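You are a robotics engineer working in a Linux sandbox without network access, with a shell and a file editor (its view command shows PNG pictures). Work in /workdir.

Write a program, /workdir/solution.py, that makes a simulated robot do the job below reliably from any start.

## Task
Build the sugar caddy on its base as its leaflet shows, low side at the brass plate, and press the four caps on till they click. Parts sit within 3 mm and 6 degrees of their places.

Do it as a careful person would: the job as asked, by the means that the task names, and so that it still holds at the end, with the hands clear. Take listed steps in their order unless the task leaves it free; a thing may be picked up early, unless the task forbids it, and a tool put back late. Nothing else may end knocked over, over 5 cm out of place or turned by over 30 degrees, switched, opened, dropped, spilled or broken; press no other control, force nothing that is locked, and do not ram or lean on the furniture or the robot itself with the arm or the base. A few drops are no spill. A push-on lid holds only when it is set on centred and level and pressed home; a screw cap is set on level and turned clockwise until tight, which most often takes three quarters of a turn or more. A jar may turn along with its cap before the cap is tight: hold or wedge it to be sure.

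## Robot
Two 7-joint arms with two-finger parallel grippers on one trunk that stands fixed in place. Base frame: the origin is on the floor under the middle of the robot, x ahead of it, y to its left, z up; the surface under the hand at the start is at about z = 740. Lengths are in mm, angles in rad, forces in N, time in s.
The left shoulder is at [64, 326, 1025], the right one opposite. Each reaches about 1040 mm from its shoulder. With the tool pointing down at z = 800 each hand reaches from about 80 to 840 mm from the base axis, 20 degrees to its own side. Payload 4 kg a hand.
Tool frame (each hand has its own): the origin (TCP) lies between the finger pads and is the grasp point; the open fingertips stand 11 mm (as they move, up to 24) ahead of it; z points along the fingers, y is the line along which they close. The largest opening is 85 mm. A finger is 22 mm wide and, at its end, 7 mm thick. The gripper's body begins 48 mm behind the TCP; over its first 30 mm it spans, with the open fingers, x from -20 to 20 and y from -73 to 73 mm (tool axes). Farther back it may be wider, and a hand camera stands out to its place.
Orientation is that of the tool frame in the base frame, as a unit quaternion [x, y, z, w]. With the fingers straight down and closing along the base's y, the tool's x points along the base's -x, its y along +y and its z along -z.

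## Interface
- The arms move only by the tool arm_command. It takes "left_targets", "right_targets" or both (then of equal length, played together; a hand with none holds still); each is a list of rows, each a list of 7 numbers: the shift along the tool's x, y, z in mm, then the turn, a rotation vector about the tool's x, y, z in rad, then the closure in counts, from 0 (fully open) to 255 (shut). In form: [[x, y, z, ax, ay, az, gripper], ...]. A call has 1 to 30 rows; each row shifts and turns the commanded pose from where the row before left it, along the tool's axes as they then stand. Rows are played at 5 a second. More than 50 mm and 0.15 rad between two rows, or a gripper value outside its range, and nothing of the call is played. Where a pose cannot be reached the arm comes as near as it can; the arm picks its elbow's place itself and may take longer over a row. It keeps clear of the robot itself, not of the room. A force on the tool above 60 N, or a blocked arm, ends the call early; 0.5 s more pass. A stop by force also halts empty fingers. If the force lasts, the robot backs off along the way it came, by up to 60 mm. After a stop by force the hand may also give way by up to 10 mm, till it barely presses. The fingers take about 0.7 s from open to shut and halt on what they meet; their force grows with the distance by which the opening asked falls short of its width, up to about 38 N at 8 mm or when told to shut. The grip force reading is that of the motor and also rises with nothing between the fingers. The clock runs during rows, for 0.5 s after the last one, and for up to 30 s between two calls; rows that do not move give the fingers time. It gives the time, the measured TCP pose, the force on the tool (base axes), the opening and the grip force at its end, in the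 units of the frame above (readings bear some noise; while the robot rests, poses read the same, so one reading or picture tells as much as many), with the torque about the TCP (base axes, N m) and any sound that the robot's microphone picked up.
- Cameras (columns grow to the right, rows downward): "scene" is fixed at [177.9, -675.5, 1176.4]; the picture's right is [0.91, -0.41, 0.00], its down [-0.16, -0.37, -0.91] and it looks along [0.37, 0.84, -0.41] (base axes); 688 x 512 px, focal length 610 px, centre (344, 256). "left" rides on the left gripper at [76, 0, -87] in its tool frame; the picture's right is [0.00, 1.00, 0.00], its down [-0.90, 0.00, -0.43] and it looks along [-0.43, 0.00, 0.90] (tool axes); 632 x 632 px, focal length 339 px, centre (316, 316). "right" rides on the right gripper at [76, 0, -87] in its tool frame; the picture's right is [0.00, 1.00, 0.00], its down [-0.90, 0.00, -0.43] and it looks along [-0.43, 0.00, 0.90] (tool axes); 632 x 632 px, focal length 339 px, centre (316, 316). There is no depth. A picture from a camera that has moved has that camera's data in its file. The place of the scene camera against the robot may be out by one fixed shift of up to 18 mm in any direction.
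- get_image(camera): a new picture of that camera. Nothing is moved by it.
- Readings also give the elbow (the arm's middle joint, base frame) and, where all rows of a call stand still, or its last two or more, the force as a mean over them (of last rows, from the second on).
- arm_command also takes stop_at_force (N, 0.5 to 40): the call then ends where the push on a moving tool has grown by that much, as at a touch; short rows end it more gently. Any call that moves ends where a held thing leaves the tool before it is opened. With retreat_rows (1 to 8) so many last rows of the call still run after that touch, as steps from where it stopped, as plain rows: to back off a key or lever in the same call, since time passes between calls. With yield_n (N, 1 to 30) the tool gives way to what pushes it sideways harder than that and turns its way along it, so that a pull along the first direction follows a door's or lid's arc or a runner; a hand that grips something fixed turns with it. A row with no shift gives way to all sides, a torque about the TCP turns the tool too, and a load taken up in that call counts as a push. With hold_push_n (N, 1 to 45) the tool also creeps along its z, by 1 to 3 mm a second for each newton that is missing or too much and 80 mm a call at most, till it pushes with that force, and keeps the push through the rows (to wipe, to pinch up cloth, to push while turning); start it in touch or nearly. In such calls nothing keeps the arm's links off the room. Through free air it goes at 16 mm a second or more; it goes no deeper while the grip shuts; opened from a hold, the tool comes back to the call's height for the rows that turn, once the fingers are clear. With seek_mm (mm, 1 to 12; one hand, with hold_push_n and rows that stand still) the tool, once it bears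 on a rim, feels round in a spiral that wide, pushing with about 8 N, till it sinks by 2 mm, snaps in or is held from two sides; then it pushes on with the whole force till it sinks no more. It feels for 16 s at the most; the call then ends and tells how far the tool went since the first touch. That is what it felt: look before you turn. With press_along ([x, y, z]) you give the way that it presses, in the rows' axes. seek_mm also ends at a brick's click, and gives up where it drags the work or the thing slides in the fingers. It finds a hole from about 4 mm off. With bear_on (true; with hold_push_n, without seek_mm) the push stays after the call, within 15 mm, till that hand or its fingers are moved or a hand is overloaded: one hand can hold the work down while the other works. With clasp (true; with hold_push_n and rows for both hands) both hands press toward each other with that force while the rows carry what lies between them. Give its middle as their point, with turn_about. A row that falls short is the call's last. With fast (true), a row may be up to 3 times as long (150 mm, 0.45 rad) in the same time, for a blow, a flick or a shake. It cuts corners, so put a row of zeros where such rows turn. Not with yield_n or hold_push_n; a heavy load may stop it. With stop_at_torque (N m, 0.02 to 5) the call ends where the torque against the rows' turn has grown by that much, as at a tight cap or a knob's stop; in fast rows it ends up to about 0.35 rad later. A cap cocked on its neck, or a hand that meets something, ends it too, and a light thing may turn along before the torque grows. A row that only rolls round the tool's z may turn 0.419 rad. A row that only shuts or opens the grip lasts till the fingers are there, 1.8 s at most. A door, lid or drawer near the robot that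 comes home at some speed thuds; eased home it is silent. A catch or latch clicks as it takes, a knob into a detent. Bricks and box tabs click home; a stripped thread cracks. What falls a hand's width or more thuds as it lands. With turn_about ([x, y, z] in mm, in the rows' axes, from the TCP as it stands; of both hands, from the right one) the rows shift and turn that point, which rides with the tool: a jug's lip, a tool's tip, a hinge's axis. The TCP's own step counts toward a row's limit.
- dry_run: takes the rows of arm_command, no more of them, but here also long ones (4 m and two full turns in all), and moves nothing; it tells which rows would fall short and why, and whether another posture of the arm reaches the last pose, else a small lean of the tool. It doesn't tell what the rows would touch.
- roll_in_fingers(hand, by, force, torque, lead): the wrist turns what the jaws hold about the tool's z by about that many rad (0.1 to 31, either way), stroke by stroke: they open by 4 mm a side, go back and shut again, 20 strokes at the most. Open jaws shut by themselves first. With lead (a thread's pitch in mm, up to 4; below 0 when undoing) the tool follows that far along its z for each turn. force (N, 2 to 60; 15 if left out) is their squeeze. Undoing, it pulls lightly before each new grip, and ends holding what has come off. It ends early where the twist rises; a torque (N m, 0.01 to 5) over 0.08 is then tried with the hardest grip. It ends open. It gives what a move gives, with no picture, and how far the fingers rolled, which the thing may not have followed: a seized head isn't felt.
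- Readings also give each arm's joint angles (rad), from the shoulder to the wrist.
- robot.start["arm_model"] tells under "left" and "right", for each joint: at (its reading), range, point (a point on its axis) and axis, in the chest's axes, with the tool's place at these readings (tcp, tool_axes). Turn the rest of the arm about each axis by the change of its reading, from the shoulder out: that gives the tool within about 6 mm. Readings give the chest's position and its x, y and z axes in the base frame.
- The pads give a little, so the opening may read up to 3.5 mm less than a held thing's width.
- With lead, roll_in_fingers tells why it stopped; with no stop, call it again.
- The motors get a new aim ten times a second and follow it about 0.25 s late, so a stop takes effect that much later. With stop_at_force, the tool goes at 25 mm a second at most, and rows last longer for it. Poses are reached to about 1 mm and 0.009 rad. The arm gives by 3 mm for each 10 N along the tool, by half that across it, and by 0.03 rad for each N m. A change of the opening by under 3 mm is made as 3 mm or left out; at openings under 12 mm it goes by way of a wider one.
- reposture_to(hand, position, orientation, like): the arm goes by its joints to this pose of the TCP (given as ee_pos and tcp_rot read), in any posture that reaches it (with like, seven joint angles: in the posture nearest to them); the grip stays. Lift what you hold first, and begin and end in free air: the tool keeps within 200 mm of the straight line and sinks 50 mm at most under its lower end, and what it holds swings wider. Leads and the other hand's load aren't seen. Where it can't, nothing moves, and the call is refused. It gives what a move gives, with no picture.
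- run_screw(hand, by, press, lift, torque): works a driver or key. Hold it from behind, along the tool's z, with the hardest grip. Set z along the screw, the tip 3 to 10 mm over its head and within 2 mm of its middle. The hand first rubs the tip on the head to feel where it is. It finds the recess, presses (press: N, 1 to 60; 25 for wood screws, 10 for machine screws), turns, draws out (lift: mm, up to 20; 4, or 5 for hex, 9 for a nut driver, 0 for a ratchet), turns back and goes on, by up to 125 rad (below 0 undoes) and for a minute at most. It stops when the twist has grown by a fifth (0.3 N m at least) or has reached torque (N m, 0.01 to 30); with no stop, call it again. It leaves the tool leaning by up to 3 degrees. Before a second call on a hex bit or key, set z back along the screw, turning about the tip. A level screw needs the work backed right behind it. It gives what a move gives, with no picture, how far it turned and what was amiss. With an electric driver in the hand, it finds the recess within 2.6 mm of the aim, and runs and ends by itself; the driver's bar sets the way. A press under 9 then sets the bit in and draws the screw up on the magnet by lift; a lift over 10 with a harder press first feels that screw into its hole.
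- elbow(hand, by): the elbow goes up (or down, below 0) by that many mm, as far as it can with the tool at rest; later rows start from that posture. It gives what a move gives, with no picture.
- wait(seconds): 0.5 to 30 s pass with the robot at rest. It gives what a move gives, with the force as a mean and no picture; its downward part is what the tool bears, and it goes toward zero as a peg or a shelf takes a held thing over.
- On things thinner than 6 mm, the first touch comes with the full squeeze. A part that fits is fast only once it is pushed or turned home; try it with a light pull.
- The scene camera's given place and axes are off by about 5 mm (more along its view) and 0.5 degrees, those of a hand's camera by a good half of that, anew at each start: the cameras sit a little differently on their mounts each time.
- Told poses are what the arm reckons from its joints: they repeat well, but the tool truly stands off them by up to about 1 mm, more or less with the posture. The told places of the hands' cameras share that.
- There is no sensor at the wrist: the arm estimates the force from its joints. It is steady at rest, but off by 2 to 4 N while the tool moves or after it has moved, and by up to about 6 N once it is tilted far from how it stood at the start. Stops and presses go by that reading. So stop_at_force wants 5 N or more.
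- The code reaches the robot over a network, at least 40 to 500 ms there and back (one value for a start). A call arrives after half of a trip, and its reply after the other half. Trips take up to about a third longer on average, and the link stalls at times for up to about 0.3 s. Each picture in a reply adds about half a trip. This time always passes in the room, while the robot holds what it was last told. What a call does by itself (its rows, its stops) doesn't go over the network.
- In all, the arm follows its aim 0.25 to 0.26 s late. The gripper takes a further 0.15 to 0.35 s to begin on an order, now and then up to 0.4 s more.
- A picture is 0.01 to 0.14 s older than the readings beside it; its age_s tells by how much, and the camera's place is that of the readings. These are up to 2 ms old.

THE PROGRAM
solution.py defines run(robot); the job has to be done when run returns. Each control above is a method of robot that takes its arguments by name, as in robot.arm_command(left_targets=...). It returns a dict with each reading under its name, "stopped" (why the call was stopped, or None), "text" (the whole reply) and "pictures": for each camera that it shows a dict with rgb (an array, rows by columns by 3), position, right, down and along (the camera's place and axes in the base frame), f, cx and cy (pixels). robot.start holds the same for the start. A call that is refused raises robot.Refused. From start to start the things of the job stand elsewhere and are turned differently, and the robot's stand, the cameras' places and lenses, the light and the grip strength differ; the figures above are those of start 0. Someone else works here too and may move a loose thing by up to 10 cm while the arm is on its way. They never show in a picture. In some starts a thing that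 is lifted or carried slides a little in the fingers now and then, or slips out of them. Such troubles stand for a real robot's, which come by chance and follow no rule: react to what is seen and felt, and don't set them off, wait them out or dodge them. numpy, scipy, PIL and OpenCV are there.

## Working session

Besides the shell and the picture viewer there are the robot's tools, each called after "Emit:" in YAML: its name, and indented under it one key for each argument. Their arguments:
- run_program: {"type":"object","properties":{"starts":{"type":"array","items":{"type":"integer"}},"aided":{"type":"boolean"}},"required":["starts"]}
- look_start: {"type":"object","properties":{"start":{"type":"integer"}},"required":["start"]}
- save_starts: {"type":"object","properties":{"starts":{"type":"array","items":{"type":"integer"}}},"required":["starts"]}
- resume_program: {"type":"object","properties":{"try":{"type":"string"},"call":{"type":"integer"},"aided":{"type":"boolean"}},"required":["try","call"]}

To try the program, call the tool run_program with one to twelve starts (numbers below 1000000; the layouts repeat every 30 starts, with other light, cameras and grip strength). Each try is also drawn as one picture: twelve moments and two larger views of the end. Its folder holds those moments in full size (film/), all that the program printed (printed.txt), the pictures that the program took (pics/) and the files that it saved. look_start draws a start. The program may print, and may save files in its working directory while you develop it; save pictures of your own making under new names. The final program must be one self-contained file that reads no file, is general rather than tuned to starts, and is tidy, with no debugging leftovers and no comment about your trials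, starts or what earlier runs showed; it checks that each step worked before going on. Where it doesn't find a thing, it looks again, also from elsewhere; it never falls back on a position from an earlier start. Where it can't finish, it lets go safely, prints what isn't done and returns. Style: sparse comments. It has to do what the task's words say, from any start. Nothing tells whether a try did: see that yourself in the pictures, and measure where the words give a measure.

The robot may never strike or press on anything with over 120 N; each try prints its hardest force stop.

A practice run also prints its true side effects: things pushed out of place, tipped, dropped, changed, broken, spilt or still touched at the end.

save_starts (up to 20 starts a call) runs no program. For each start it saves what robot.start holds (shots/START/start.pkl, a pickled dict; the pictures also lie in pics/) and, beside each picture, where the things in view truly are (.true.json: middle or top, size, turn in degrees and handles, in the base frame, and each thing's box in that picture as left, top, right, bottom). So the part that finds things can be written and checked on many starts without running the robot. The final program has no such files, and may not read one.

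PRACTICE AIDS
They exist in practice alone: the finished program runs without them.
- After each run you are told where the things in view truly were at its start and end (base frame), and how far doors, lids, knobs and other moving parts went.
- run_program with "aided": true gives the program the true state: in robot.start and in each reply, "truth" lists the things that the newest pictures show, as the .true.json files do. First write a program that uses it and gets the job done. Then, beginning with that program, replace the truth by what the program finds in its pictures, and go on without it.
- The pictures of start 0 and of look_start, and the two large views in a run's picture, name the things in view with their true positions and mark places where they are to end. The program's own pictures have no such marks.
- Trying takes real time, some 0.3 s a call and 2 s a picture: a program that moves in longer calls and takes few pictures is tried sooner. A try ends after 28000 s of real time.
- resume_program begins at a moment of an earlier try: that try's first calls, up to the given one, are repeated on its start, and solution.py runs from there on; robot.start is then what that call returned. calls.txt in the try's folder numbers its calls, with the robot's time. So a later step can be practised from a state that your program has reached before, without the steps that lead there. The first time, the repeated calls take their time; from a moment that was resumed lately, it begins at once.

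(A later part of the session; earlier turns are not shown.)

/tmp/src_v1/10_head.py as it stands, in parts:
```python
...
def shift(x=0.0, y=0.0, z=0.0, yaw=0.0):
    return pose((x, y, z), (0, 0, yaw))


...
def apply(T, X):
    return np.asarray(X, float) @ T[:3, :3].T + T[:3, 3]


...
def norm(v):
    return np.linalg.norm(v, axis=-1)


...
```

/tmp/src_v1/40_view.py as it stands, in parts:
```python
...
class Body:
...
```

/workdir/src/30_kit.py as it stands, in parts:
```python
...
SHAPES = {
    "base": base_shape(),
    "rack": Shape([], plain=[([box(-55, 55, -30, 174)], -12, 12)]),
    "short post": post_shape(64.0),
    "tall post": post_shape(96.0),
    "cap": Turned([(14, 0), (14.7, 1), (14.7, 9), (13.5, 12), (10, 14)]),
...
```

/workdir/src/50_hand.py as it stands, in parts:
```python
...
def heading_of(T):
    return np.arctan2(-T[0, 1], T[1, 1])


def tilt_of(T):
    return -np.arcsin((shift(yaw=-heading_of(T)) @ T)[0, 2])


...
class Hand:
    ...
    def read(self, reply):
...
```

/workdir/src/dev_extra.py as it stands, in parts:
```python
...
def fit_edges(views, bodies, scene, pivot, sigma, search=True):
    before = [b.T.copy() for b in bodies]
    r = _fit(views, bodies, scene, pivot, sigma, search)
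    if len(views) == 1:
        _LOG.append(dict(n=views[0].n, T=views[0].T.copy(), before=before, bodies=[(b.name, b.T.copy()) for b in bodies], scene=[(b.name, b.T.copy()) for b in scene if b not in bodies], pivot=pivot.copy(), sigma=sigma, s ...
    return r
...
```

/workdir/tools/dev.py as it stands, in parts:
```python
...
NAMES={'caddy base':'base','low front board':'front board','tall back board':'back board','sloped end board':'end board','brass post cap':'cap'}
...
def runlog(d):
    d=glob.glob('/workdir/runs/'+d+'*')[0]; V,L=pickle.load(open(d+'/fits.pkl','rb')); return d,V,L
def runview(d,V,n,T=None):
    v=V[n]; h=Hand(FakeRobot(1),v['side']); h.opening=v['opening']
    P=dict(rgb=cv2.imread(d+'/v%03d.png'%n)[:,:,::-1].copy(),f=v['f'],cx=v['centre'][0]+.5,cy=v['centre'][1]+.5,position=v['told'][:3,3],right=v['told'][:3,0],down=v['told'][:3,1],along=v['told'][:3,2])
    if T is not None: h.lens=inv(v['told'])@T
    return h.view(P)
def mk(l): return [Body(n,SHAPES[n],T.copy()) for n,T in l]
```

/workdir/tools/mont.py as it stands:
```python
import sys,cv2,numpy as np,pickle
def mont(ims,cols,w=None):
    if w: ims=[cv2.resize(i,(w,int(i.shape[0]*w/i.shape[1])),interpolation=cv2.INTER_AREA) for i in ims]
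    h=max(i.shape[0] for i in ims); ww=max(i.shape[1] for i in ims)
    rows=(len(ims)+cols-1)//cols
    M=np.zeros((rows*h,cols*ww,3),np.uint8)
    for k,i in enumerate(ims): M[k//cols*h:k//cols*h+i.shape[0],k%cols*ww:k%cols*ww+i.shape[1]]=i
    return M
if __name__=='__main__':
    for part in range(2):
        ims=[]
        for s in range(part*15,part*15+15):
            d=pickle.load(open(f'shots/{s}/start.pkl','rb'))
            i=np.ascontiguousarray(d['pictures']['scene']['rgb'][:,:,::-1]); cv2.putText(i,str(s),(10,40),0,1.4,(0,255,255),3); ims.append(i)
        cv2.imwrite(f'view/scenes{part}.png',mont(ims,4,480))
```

```bash
cd /workdir; cat > /tmp/t14.py <<'E'
exec(open('/workdir/tools/dev.py').read())
def items(run):
    d,V,L=runlog(run)
    for n,v in enumerate(V):
        if not v['load'] or not v['truth']: continue
        name=v['load'][0]
        F=[l for l in L if l['n']==n and l['bodies'][0][0]==name and len(l['bodies'])==1 and norm(l['pivot'][:3,3]-v['tool'][:3,3])<1e-6]
        if not F: continue
        l=F[0]; s=SHAPES[name]; c=apply(l['before'][0],(s.low+s.high)/2)
        ts=[t for t in v['truth'] if NAMES.get(t['name'],t['name'])==name]
        if not ts: continue
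        t=min(ts,key=lambda t:norm(t['centre']-c))
        if norm(t['centre']-c)>25: continue
        yield n,name,runview(d,V,n,l['T']),l,t
if __name__=='__main__':
  for run in sys.argv[1:]:
    last=None
    for n,name,view,l,t in items(run):
        s=SHAPES[name]; out=[]
        for sig in (None,(1.0,0.3,4,0.002,0.004,0.002),(0.3,0.3,4,0.002,0.002,0.002)):
            b=Body(name,s,l['before'][0].copy()); sup=0
            if sig:
                piv=shift(*view.tool[:3,3],heading_of(view.tool))
                sup=fit_edges([view],[b],mk(l['scene']),piv,sig).support
            e=(t['centre']-apply(b.T,(s.low+s.high)/2))@shift(yaw=heading_of(view.tool))[:3,:3]
            out.append('%5.1f %5.1f %.2f'%(e[0],e[2],sup))
        key=(name,[round(float(x.split()[1])/2) for x in out])
        if key!=last: print(n,'%-14s'%name,t['tilt'],'|'.join(out))
        last=key
E
python3 /tmp/t14.py 015_start5 015_start10
```

```text
15 short post     1  -0.5  -4.0 0.00| -1.5   1.1 0.95| -1.0   0.6 0.85
16 short post     0  -0.4   0.6 0.00| -0.7   0.7 0.95| -0.6   0.5 0.94
18 short post     0  -1.4   1.1 0.00| -1.4   1.1 0.95| -1.4   1.1 0.95
19 short post     0  -1.2   0.4 0.00| -1.3   0.5 0.94| -1.2   0.4 0.94
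24 short post     0  -1.3   0.9 0.00| -1.2   1.3 0.94| -1.2   1.3 0.93
25 short post     0  -0.4   0.2 0.00| -0.4   0.1 0.98| -0.4   0.1 0.98
32 tall post      0  -0.0  -0.2 0.00| -1.0   0.7 0.96| -0.7   0.3 0.97
34 tall post      0  -0.7   1.1 0.00| -0.6   0.2 0.93| -0.6   0.1 0.93
35 tall post      0  -1.0   1.2 0.00| -1.0   1.2 0.91| -1.0   1.1 0.92
36 tall post      0  -0.6   0.6 0.00| -0.5  -0.1 0.93| -0.5  -0.3 0.94
48 tall post      0  -0.7   1.1 0.00| -0.6   0.6 0.96| -0.7   0.6 0.96
49 tall post      0  -0.9  -0.0 0.00| -0.9  -0.1 0.93| -0.9  -0.0 0.92
56 front board    0  -1.0   1.2 0.00| -1.1   1.7 0.81| -1.1   1.7 0.81
57 front board    0  -0.6   2.2 0.00|  0.3   0.2 0.92| -0.7  -1.4 0.90
58 front board    0   0.0  -0.1 0.00| -0.1  -0.5 0.93|  0.0  -0.2 0.93
64 back board     0  -0.7   0.9 0.00| -1.3   0.3 0.79| -0.9   2.8 0.79
65 back board     0  -1.0   1.1 0.00| -0.7  -0.8 0.86| -0.8  -1.1 0.82
66 back board     0  -0.1  -0.5 0.00| -0.2  -0.6 0.83| -0.2  -0.6 0.83
72 end board      0   0.6   0.3 0.00|  0.9   2.3 0.80|  0.8   2.4 0.85
73 end board      0   0.9   1.5 0.00|  0.8   1.7 0.89|  0.8   0.3 0.83
74 end board      0   0.7   2.0 0.00|  0.5   0.8 0.84|  0.7   2.0 0.88
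75 end board      0   0.6   2.2 0.00|  0.5   2.4 0.90|  0.6   2.3 0.90
80 end board      0   0.6   0.5 0.00| -0.3   0.2 0.81|  0.4  -1.1 0.80
81 end board      0   0.1   0.1 0.00|  0.1   0.1 0.87|  0.1   0.1 0.87
88 long divider   0  -1.2  -1.4 0.00| -0.8  -2.8 0.94| -1.0  -2.4 0.93
95 long divider   0  -0.2   1.3 0.00|  0.4  -1.3 0.91|  0.3   0.3 0.92
96 long divider   0   0.8   0.3 0.00|  0.6  -2.0 0.92|  0.7  -2.2 0.92
97 long divider   0   0.6  -1.4 0.00|  0.4  -2.4 0.90|  0.5  -2.5 0.91
98 long divider   0  -0.0  -0.6 0.00|  0.1  -1.7 0.92|  0.1  -1.3 0.91
99 long divider   0  -0.7  -1.5 0.00| -0.6  -2.3 0.91| -0.6  -2.4 0.92
103 sloped divider 0  -0.4  -0.2 0.00| -0.7  -2.7 0.92| -0.5  -2.3 0.92
104 sloped divider 0  -0.4  -2.3 0.00| -0.7  -3.3 0.91| -0.6  -2.8 0.91
105 sloped divider 1  -0.6  -1.9 0.00|  0.3   1.3 0.88| -0.7  -2.3 0.86
106 sloped divider 1  -0.7  -2.9 0.00|  0.2   0.3 0.91| -0.8  -3.2 0.86
108 sloped divider 0  -0.7  -4.4 0.00|  0.3   1.1 0.89| -0.7  -2.5 0.89
109 sloped divider 0  -1.7  -4.7 0.00| -0.3   0.3 0.91| -1.5  -3.9 0.81
121 sloped divider 0  -2.9 -10.1 0.00| -1.8  -4.1 0.86| -2.9  -3.6 0.83
122 sloped divider 0  -1.9  -9.9 0.00| -0.3   0.2 0.93| -1.7  -4.5 0.86
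123 sloped divider 0  -3.4  -9.0 0.00| -2.0  -4.3 0.82| -3.4  -3.7 0.86
125 sloped divider 0  -2.8  -9.9 0.00| -2.8   0.0 0.85| -2.8   0.1 0.85
129 sloped divider 1  -3.6  -9.3 0.00| -2.4  -5.1 0.85| -3.6  -4.7 0.85
130 sloped divider 1  -3.4  -9.3 0.00| -2.3  -5.4 0.84| -3.5  -0.4 0.87
140 sloped divider 1  -0.5   0.5 0.00|  0.4   1.4 0.90| -0.6   2.7 0.90
141 sloped divider 0  -0.4   0.2 0.00| -0.2   1.0 0.93| -0.3   0.6 0.93
148 sloped divider 0  -0.4  -0.2 0.00|  0.6   1.7 0.93| -0.3   0.2 0.94
149 sloped divider 0   0.0   0.6 0.00|  0.1   0.8 0.87|  0.1   0.7 0.91
150 sloped divider 0  -0.3   1.2 0.00| -0.2   1.1 0.90| -0.3   1.1 0.91
154 cap            0   0.3   0.6 0.00| -0.1   1.7 0.95|  0.1   1.3 0.95
155 cap            0  -0.4   1.8 0.00| -0.3   1.6 0.96| -0.3   1.7 0.96
156 cap            0   0.2   1.4 0.00|  0.6   1.0 0.94|  0.4   1.3 0.94
157 cap            0  -0.6   0.7 0.00| -0.4   0.4 0.94| -0.5   0.5 0.92
162 cap            0  -0.2   1.2 0.00| -0.1   1.1 0.98| -0.2   1.1 0.98
163 cap            1   0.8   0.8 0.00|  1.0   0.6 0.92|  0.9   0.8 0.95
178 cap            1  -0.8   1.2 0.00| -0.8   1.3 0.96| -0.8   1.2 0.96
179 cap            1  -0.6   1.0 0.00| -0.5   0.9 0.97| -0.5   1.0 0.97
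180 cap            1  -0.4   1.2 0.00| -0.3   1.1 0.97| -0.4   1.2 0.97
15 short post     0  -1.5   0.2 0.00| -1.7   1.5 0.92| -1.5   0.7 0.92
16 short post     0  -1.4   1.3 0.00| -1.4   1.2 0.92| -1.4   1.2 0.92
20 short post     0  -1.4   0.9 0.00| -1.5   1.0 0.93| -1.4   0.9 0.93
21 short post     0  -1.3   1.3 0.00| -1.4   1.3 0.95| -1.3   1.3 0.95
25 short post     0  -1.4  -0.1 0.00| -1.4   0.7 0.98| -1.4   0.8 0.98
36 tall post      1   0.1  -0.1 0.00|  0.2   0.3 0.91| -0.1   1.3 0.88
37 tall post      0   0.9   0.2 0.00|  0.8   0.4 0.89|  0.9   0.1 0.87
49 tall post      0  -0.7  -0.1 0.00| -0.8   1.4 0.97| -0.8   1.1 0.97
50 tall post      0  -0.4   1.5 0.00| -0.5   1.7 0.93| -0.5   1.7 0.93
54 tall post      0  -0.6   1.0 0.00| -0.5   1.0 0.96| -0.5   0.9 0.96
56 tall post      0   0.3   1.3 0.00|  0.3   1.4 0.96|  0.3   1.3 0.97
62 front board    0   0.4  -0.8 0.00| -0.0  -0.4 0.78|  0.3   0.2 0.78
70 back board     0   0.4  -0.3 0.00|  0.1   0.7 0.77|  0.2   0.7 0.76
80 end board      0   0.0  -0.7 0.00| -0.4   0.1 0.84| -0.3   0.1 0.83
88 end board      0  -0.5  -1.2 0.00| -0.6  -0.5 0.86| -0.5  -0.5 0.84
89 end board      0  -0.0  -0.7 0.00| -0.1  -0.7 0.90| -0.1  -0.7 0.90
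96 long divider   0   0.6  -0.7 0.00|  0.2  -1.9 0.92|  0.3  -2.3 0.92
97 long divider   0  -0.1  -1.1 0.00| -0.1  -0.7 0.93| -0.1  -0.8 0.93
98 long divider   0   0.1  -1.6 0.00|  0.0  -1.5 0.92|  0.1  -1.5 0.92
103 long divider   0   1.1  -0.5 0.00|  0.5  -2.3 0.88|  0.7  -1.9 0.84
104 long divider   0  -0.4  -1.0 0.00| -0.5  -1.0 0.92| -0.4  -0.9 0.92
109 sloped divider 0  -0.7  -0.5 0.00| -0.4   1.7 0.94| -0.5   1.2 0.95
112 sloped divider 1   0.3   0.6 0.00|  0.4   1.1 0.93|  0.3   0.9 0.93
113 sloped divider 1  -0.7   1.5 0.00| -0.5   1.9 0.93| -0.6   1.7 0.93
120 sloped divider 0  -1.3  -0.8 0.00| -0.4   0.5 0.95| -1.3   0.8 0.92
134 cap            0   0.8   0.2 0.00|  0.5   0.9 0.97|  0.6   0.6 0.97
136 cap            0   0.9   1.2 0.00|  1.1   1.2 0.95|  1.0   1.3 0.93
140 cap            0  -0.3   0.7 0.00| -0.4   1.4 0.98| -0.3   1.4 0.98
141 cap            0  -0.3   1.2 0.00| -0.2   1.2 0.98| -0.3   1.2 0.98
142 cap            1   0.2   1.1 0.00|  0.3   0.9 0.87|  0.2   1.1 0.87
143 cap            1   0.5   0.6 0.00|  0.5   0.5 0.97|  0.5   0.5 0.97
147 cap            1  -0.0   1.0 0.00| -0.1   1.1 0.94| -0.1   1.0 0.94
151 cap            1   0.6   0.7 0.00| -0.3   0.9 0.98|  0.3   0.2 0.96
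154 cap            1   0.0   1.3 0.00|  0.1   1.1 0.98|  0.1   1.2 0.95
```

```bash
cd /workdir; cat > /tmp/t15.py <<'E'
exec(open('/tmp/t14.py').read().split("if __name__")[0])
for run in sys.argv[1:]:
    last=None; row=''
    for n,name,view,l,t in items(run):
        s=SHAPES[name]; e=(t['centre']-view.tool[:3,3])@shift(yaw=heading_of(view.tool))[:3,:3]
        if abs(tilt_of(view.tool)-tilt_of(view.tool if last is None or n-last[1]>2 else last[2]))>0.05 : continue
        if last is None or n-last[1]>2: print(row); row='%d %-14s'%(n,name); e0=e
        row+=' (%.0f %.0f %d)'%(*(e-e0)[[0,2]],t['tilt']); last=(name,n,view.tool)
    print(row)
E
python3 /tmp/t15.py 015_start5; python3 tools/fits.py 015_start5 2 3 103:216,0,416,480 106:216,0,416,480 122:216,0,416,480
```

```text
15 short post     (0 0 1) (-0 0 0) (-0 0 0) (-1 0 0) (-1 -0 0) (0 0 0)
24 short post     (0 0 0) (0 -1 0) (0 -1 0) (0 -1 0) (-0 -1 0)
32 tall post      (0 0 0) (-0 -0 0) (0 0 0) (0 0 0) (0 -0 0)
47 tall post      (0 0 0) (0 1 0) (0 -0 0) (0 1 0) (0 1 0) (1 0 0)
56 front board    (0 0 0) (0 1 0) (0 -0 0) (-0 0 0) (-0 0 0)
64 back board     (0 0 0) (0 0 0) (1 0 0) (1 0 0) (0 0 0)
72 end board      (0 0 0) (0 -1 0) (0 -0 0) (-0 -0 0) (0 -0 0)
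80 end board      (0 0 0) (0 -0 0) (-0 -1 0) (0 -0 0) (-0 -1 0)
88 long divider   (0 0 0) (0 0 0) (0 -0 0) (1 0 0)
95 long divider   (0 0 0) (1 0 0) (0 -0 0) (0 0 0) (-1 -0 0)
103 sloped divider (0 0 0) (0 -0 0) (0 1 1) (0 -0 1) (0 -2 0) (-0 -2 0) (-1 -2 0) (-1 -2 0) (0 -3 0)
121 sloped divider (0 0 0) (-0 -3 0) (-1 -3 0) (-0 -4 0) (-0 -4 0) (-0 -4 0) (-1 -4 1) (-1 -4 1)
140 sloped divider (0 0 1) (-1 -1 0) (-0 -0 0) (-1 -1 0) (-1 -1 0)
148 sloped divider (0 0 0) (-0 -1 0) (-1 -0 0)
154 cap            (0 0 0) (-0 0 0) (0 0 0) (-1 -1 0)
161 cap            (0 0 1) (-0 0 0) (1 0 1) (0 -0 1) (-0 -0 1)
177 cap            (0 0 1) (-0 0 1) (-0 0 1) (-0 0 1)
```

View /workdir/view/a.png

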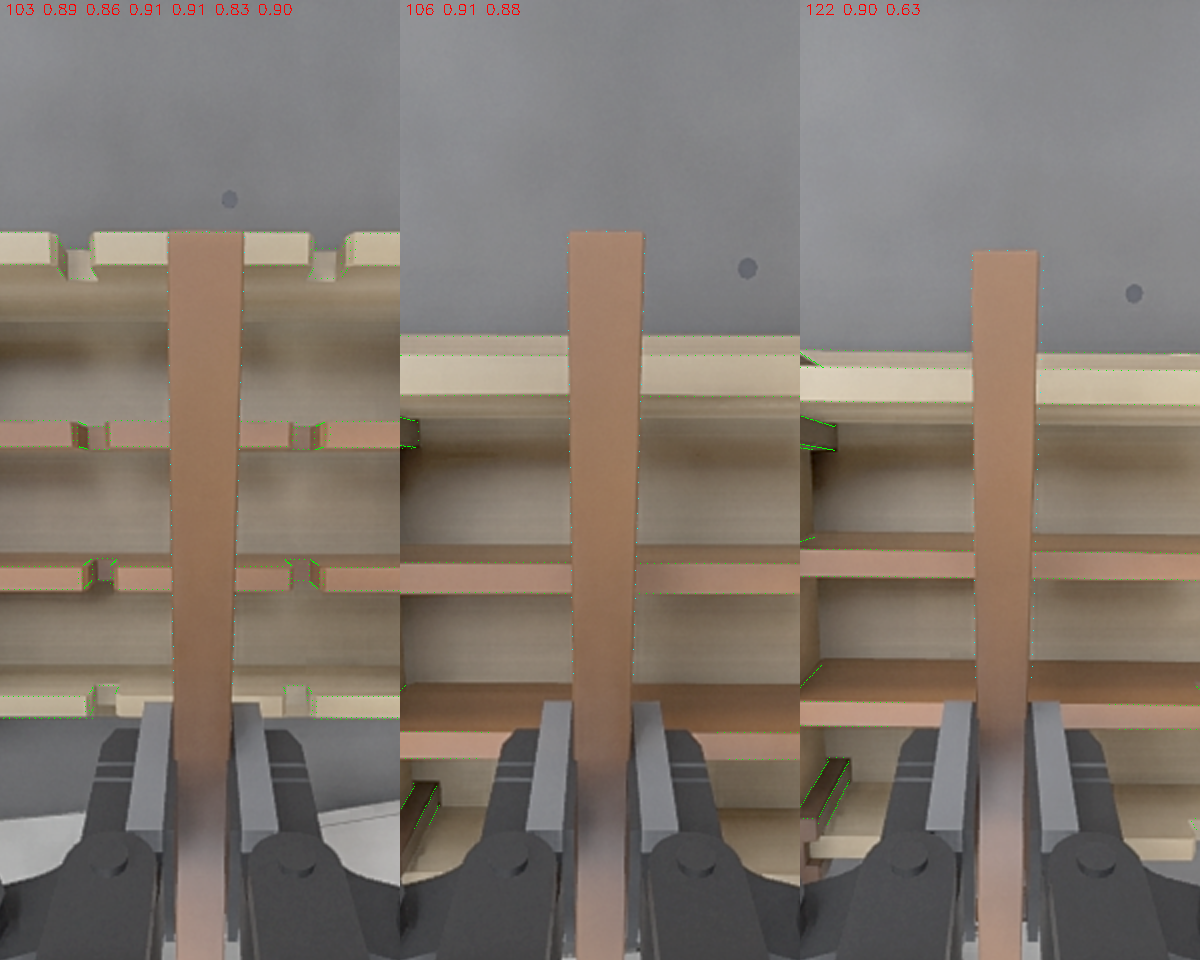

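```bash
cd /workdir; ls; ls src tools; wc -l src/*; cat tools/build.sh; cat src/10_head.py src/20_shapes.py src/30_kit.py
```

```text
__pycache__
pics
runs
shots
solution.py
src
start0
tools
view
src:
10_head.py
20_shapes.py
30_kit.py
40_view.py
50_hand.py
60_find.py
70_plan.py
80_job.py
90_main.py
dev_extra.py

tools:
base_lib.py
build.sh
dev.py
fits.py
mont.py
rect.py
resume.py
show.py
summ.py
   60 src/10_head.py
  110 src/20_shapes.py
   95 src/30_kit.py
  170 src/40_view.py
  185 src/50_hand.py
  177 src/60_find.py
  105 src/70_plan.py
  464 src/80_job.py
   14 src/90_main.py
   53 src/dev_extra.py
 1433 total
#!/bin/bash
cd /workdir
if [ "$1" = final ]; then cat src/[0-9]*.py | grep -v '# DEV$' > solution.py; else cat src/[0-9]*.py > solution.py; [ -f src/dev_extra.py ] && cat src/dev_extra.py >> solution.py; fi
python3 -m py_compile solution.py && wc -l solution.py
"""Builds the sugar caddy. Lengths in mm, angles in rad, poses as 4x4 matrices in the base frame."""
import itertools

import cv2
import numpy as np
from scipy import ndimage
from scipy.optimize import least_squares
from scipy.spatial import cKDTree
from scipy.spatial.transform import Rotation

PI = np.pi


# ---------------------------------------------------------------- poses

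def pose(p=(0, 0, 0), rot=(0, 0, 0)):
    T = np.eye(4)
    T[:3, :3] = Rotation.from_rotvec(np.array(rot, float)).as_matrix()
    T[:3, 3] = p
    return T


def shift(x=0.0, y=0.0, z=0.0, yaw=0.0):
    return pose((x, y, z), (0, 0, yaw))


def twist(v):
    return pose(v[:3], v[3:])


def untwist(T):
    return np.r_[T[:3, 3], Rotation.from_matrix(T[:3, :3]).as_rotvec()]


def inv(T):
    out = np.eye(4)
    out[:3, :3] = T[:3, :3].T
    out[:3, 3] = -T[:3, :3].T @ T[:3, 3]
    return out


def apply(T, X):
    return np.asarray(X, float) @ T[:3, :3].T + T[:3, 3]


def yaw_of(T):
    return np.arctan2(T[1, 0], T[0, 0])


def wrap(a):
    return (a + PI) % (2 * PI) - PI


def norm(v):
    return np.linalg.norm(v, axis=-1)


def cross2(a, b):
    return a[..., 0] * b[..., 1] - a[..., 1] * b[..., 0]


# ---------------------------------------------------------------- shapes

class Shape:
    """A union of prisms (rings, low, high) along one axis, with sample points on its creases."""

    def __init__(self, prisms, axis=2, step=2.0, plain=()):
        self.order = [0, 1, 2] if axis == 2 else [0, 2, 1] if axis == 1 else [1, 2, 0]
        self.prisms = []
        edges = []
        for k, (rings, lo, hi) in enumerate(list(prisms) + list(plain)):
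            a = np.vstack(rings).astype(float)
            b = np.vstack([np.roll(r, -1, axis=0) for r in rings]).astype(float)
            self.prisms.append((a, b, lo, hi))
            if k < len(prisms):
                for p, q in zip(a, b):
                    edges += [((*p, lo), (*q, lo)), ((*p, hi), (*q, hi)), ((*p, lo), (*p, hi))]
        back = np.argsort(self.order)
        self.corners = np.vstack([np.c_[a, np.full(len(a), h)] for a, _, lo, hi in self.prisms
                                  for h in (lo, hi)])[:, back]
        self.low, self.high = self.corners.min(0), self.corners.max(0)
        self.points = self.dirs = self.out = np.zeros((0, 3))
        self.convex = np.zeros(0, bool)
        if edges:
            self.sample(np.array(edges)[..., back], step)

    def sample(self, edges, step):
        points, dirs = [], []
        for p, q in edges:
            length = norm(q - p)
            if length > 3.5:
                n = max(1, int((length - 2.4) / step + 0.5))
                s = 1.2 + (np.arange(n) + 0.5) * (length - 2.4) / n
                points.append(p + s[:, None] * (q - p) / length)
                dirs.append(np.tile((q - p) / length, (n, 1)))
        points, dirs = np.vstack(points), np.vstack(dirs)
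        u = np.cross(dirs, (0.31, 0.53, 0.79))
        u /= norm(u)[:, None]
        a = np.arange(24)[:, None, None] * PI / 12
        around = np.cos(a) * u + np.sin(a) * np.cross(dirs, u)
        solid = self.contains((points + 0.2 * around).reshape(-1, 3)).reshape(24, -1)
        share = solid.mean(0)
        keep = (abs(share - 0.5) > 0.1) & (share < 0.95)
        out = -(around * solid[..., None]).sum(0)[keep]
        self.points, self.dirs = points[keep], dirs[keep]
        self.out, self.convex = out / norm(out)[:, None], share[keep] < 0.5

    @staticmethod
    def in_rings(a, b, p):
        x, y = p[:, :1], p[:, 1:2]
        spans = (a[:, 1] > y) != (b[:, 1] > y)
        at = a[:, 0] + (y - a[:, 1]) * (b[:, 0] - a[:, 0]) / (b[:, 1] - a[:, 1] + 1e-12)
        return (spans & (x < at)).sum(1) % 2 == 1

    def contains(self, X):
        X = X[:, self.order]
        inside = np.zeros(len(X), bool)
        for a, b, lo, hi in self.prisms:
            inside |= (X[:, 2] > lo) & (X[:, 2] < hi) & self.in_rings(a, b, X)
        return inside

    def hides(self, eye, X):
        """Which lines of sight from eye to X pass through the shape."""
        d = X - eye + 1e-9
        t = (np.array([self.low, self.high])[:, None] - eye) / d
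        near = np.flatnonzero(np.maximum(t.min(0).max(1), 0) < np.minimum(t.max(0).min(1), 1))
        eye, d = eye[self.order], d[near][:, self.order]
        hit = np.zeros(len(X), bool)
        for a, b, lo, hi in self.prisms if len(near) else ():
            t = np.sort((np.array([lo, hi]) - eye[2]) / d[:, 2:], axis=1).clip(0, 1)
            p, r = eye[:2] + t[:, :1] * d[:, :2], (t[:, 1:] - t[:, :1]) * d[:, :2]
            w, e = a - p[:, None], b - a
            den = cross2(r[:, None], e) + 1e-12
            s, u = cross2(w, e) / den, cross2(w, r[:, None]) / den
            cuts = ((s >= 0) & (s <= 1) & (u >= 0) & (u <= 1)).any(1)
            hit[near] |= (t[:, 1] > t[:, 0]) & (cuts | self.in_rings(a, b, p))
        return hit

    def outline(self, eye):
        """Sample points, their directions and their outward directions."""
        return self.points - self.out * self.convex[:, None] * ROUNDING, self.dirs, self.out


class Turned(Shape):
    """A convex solid of revolution, given as (radius, height) pairs; its only edge is its silhouette."""

    def __init__(self, profile):
        radius, height = np.max(profile, axis=0)
        super().__init__([], plain=[([circle(radius - 1.5, 16)], 1, height - 2)])
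        self.corners = np.vstack([np.c_[circle(r, 120), np.full(120, z)] for r, z in profile])
        self.low, self.high = self.corners.min(0), self.corners.max(0)

    def outline(self, eye):
        ahead = (self.low + self.high) / 2 - eye
        ahead /= norm(ahead)
        u = np.cross(ahead, (0.79, 0.53, 0.31))
        across = np.array([u, np.cross(ahead, u)]) / norm(u)
        rays, out = self.corners - eye, circle(1, 60) @ across
        outermost = (rays @ out.T / (rays @ ahead)[:, None]).argmax(0)
        return self.corners[outermost], np.cross(ahead, out), out


def box(x0, x1, y0, y1):
    return np.array([(x0, y0), (x1, y0), (x1, y1), (x0, y1)], float)


def circle(r, n=12):
    a = np.arange(n) * 2 * PI / n
    return r * np.c_[np.cos(a), np.sin(a)]


# ---------------------------------------------------------------- the kit

TABLE, ROUNDING = 740.0, 0.15
HALF_X, HALF_Y = 118.0, 78.0
SOCKET, SOCKET_DEPTH, BASE_THICK = 29.2, 12.0, 20.0
NOTCH_X, NOTCH_Y, SLOT, THICK = 39.3, 26.0, 10.2, 9.0


def base_shape():
    rim, h = box(-140, 140, -100, 100), SOCKET / 2
    holes = [box(x - h, x + h, y - h, y + h) for x in (-HALF_X, HALF_X) for y in (-HALF_Y, HALF_Y)]
    return Shape([([rim], -BASE_THICK, -SOCKET_DEPTH), ([rim] + holes, -SOCKET_DEPTH, 0)], step=3.0)


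def post_shape(height):
    g = SLOT / 2
    grooved = [(-14, -14), (14, -14), (14, -g), (9, -g), (9, g), (14, g), (14, 14),
               (g, 14), (g, 9), (-g, 9), (-g, 14), (-14, 14)]
    return Shape([([box(-14, 14, -14, 14)], 0, SOCKET_DEPTH), ([np.array(grooved)], SOCKET_DEPTH, height)],
                 step=1.5, plain=[([circle(4.6)], height, height + 8.5)])


def top_line(half, height, slope, notches, floor):
    """A board's top edge from +x to -x, with chamfered notches."""
    g, c = SLOT / 2, 1.5
    line = [(half, height + slope * half)]
    for x in notches:
        line += [(x + g + c, height + slope * (x + g + c)), (x + g, height + slope * (x + g) - c), (x + g, floor),
                 (x - g, floor), (x - g, height + slope * (x - g) - c), (x - g - c, height + slope * (x - g - c))]
    return line + [(-half, height - slope * half)]


def foot_line(half, slots=(), depth=0.0):
    """A board's lower edge from -x to +x, with chamfered corners and slots."""
    g, c = SLOT / 2, 2.0
    line = [(-half, c), (c - half, 0)]
    for x in slots:
        line += [(x - g - c, 0), (x - g, c), (x - g, depth), (x + g, depth), (x + g, c), (x + g + c, 0)]
    return line + [(half - c, 0), (half, c)]


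def board(outline):
    return Shape([([np.array(outline, float)], -THICK / 2, THICK / 2)], axis=1)


SLOPE = 32 / (2 * HALF_Y)
SHAPES = {
    "base": base_shape(),
    "rack": Shape([], plain=[([box(-55, 55, -30, 174)], -12, 12)]),
    "short post": post_shape(64.0),
    "tall post": post_shape(96.0),
    "cap": Turned([(14, 0), (14.7, 1), (14.7, 9), (13.5, 12), (10, 14)]),
    "front board": board(foot_line(108.5) + top_line(108.5, 46, 0, (NOTCH_X, -NOTCH_X), 32)),
    "back board": board(foot_line(108.5) + top_line(108.5, 78, 0, (NOTCH_X, -NOTCH_X), 64)),
    "end board": board(foot_line(68.5) + top_line(68.5, 62, SLOPE, (NOTCH_Y, -NOTCH_Y), 36)),
    "long divider": board([(-122.5, 36), (-112.5, 36)] + foot_line(112.5) + [(112.5, 36), (122.5, 36)]
                          + top_line(122.5, 50, 0, (NOTCH_X, -NOTCH_X), 25)),
    "sloped divider": board([(-82.5, 32), (-72.5, 32)] + foot_line(72.5, (-NOTCH_Y, NOTCH_Y), 25)
                            + [(72.5, 61), (82.5, 61)] + top_line(82.5, 62, SLOPE, (), 0)),
}
RACK_FLOOR, RACK_PITCH = TABLE + 12, 48.0
RACKS = (("long divider", "back board", "long divider", "front board"),
         ("sloped divider", "end board", "sloped divider", "end board"))


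def width_of(name):
    return 30.0 if name == "cap" else 28.0 if "post" in name else THICK


def top_of(name, x=0.0):
    """The height of a part's top, dowel aside, at x along it."""
    if name in ("end board", "sloped divider"):
        return 62 + SLOPE * x
    return {"short post": 64.0, "tall post": 96.0}.get(name, SHAPES[name].high[2])


def corners(z_front, z_back, sides):
    """Poses at the base's corners, turned so that a post's grooves face its neighbours."""
    yaws = {(-1, -1): 0, (1, -1): PI / 2, (1, 1): PI, (-1, 1): -PI / 2}
    return [shift(x * HALF_X, y * HALF_Y, z_back if y > 0 else z_front, yaw)
            for (x, y), yaw in yaws.items() if y in sides]


# The leaflet's steps: a part, its places on the base (the plate is at -y), and the height at which it enters.
STEPS = (
    ("short post", corners(-SOCKET_DEPTH, -SOCKET_DEPTH, [-1]), SOCKET_DEPTH),
    ("tall post", corners(-SOCKET_DEPTH, -SOCKET_DEPTH, [1]), SOCKET_DEPTH),
    ("front board", [shift(y=-HALF_Y)], 52),
    ("back board", [shift(y=HALF_Y)], 84),
    ("end board", [shift(x=x, yaw=PI / 2) for x in (-HALF_X, HALF_X)], 84),
    ("long divider", [shift(y=y) for y in (-NOTCH_Y, NOTCH_Y)], 70),
    ("sloped divider", [shift(x=x, yaw=PI / 2) for x in (-NOTCH_X, NOTCH_X)], 78),
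    ("cap", corners(52, 84, [-1, 1]), 8),
)
```

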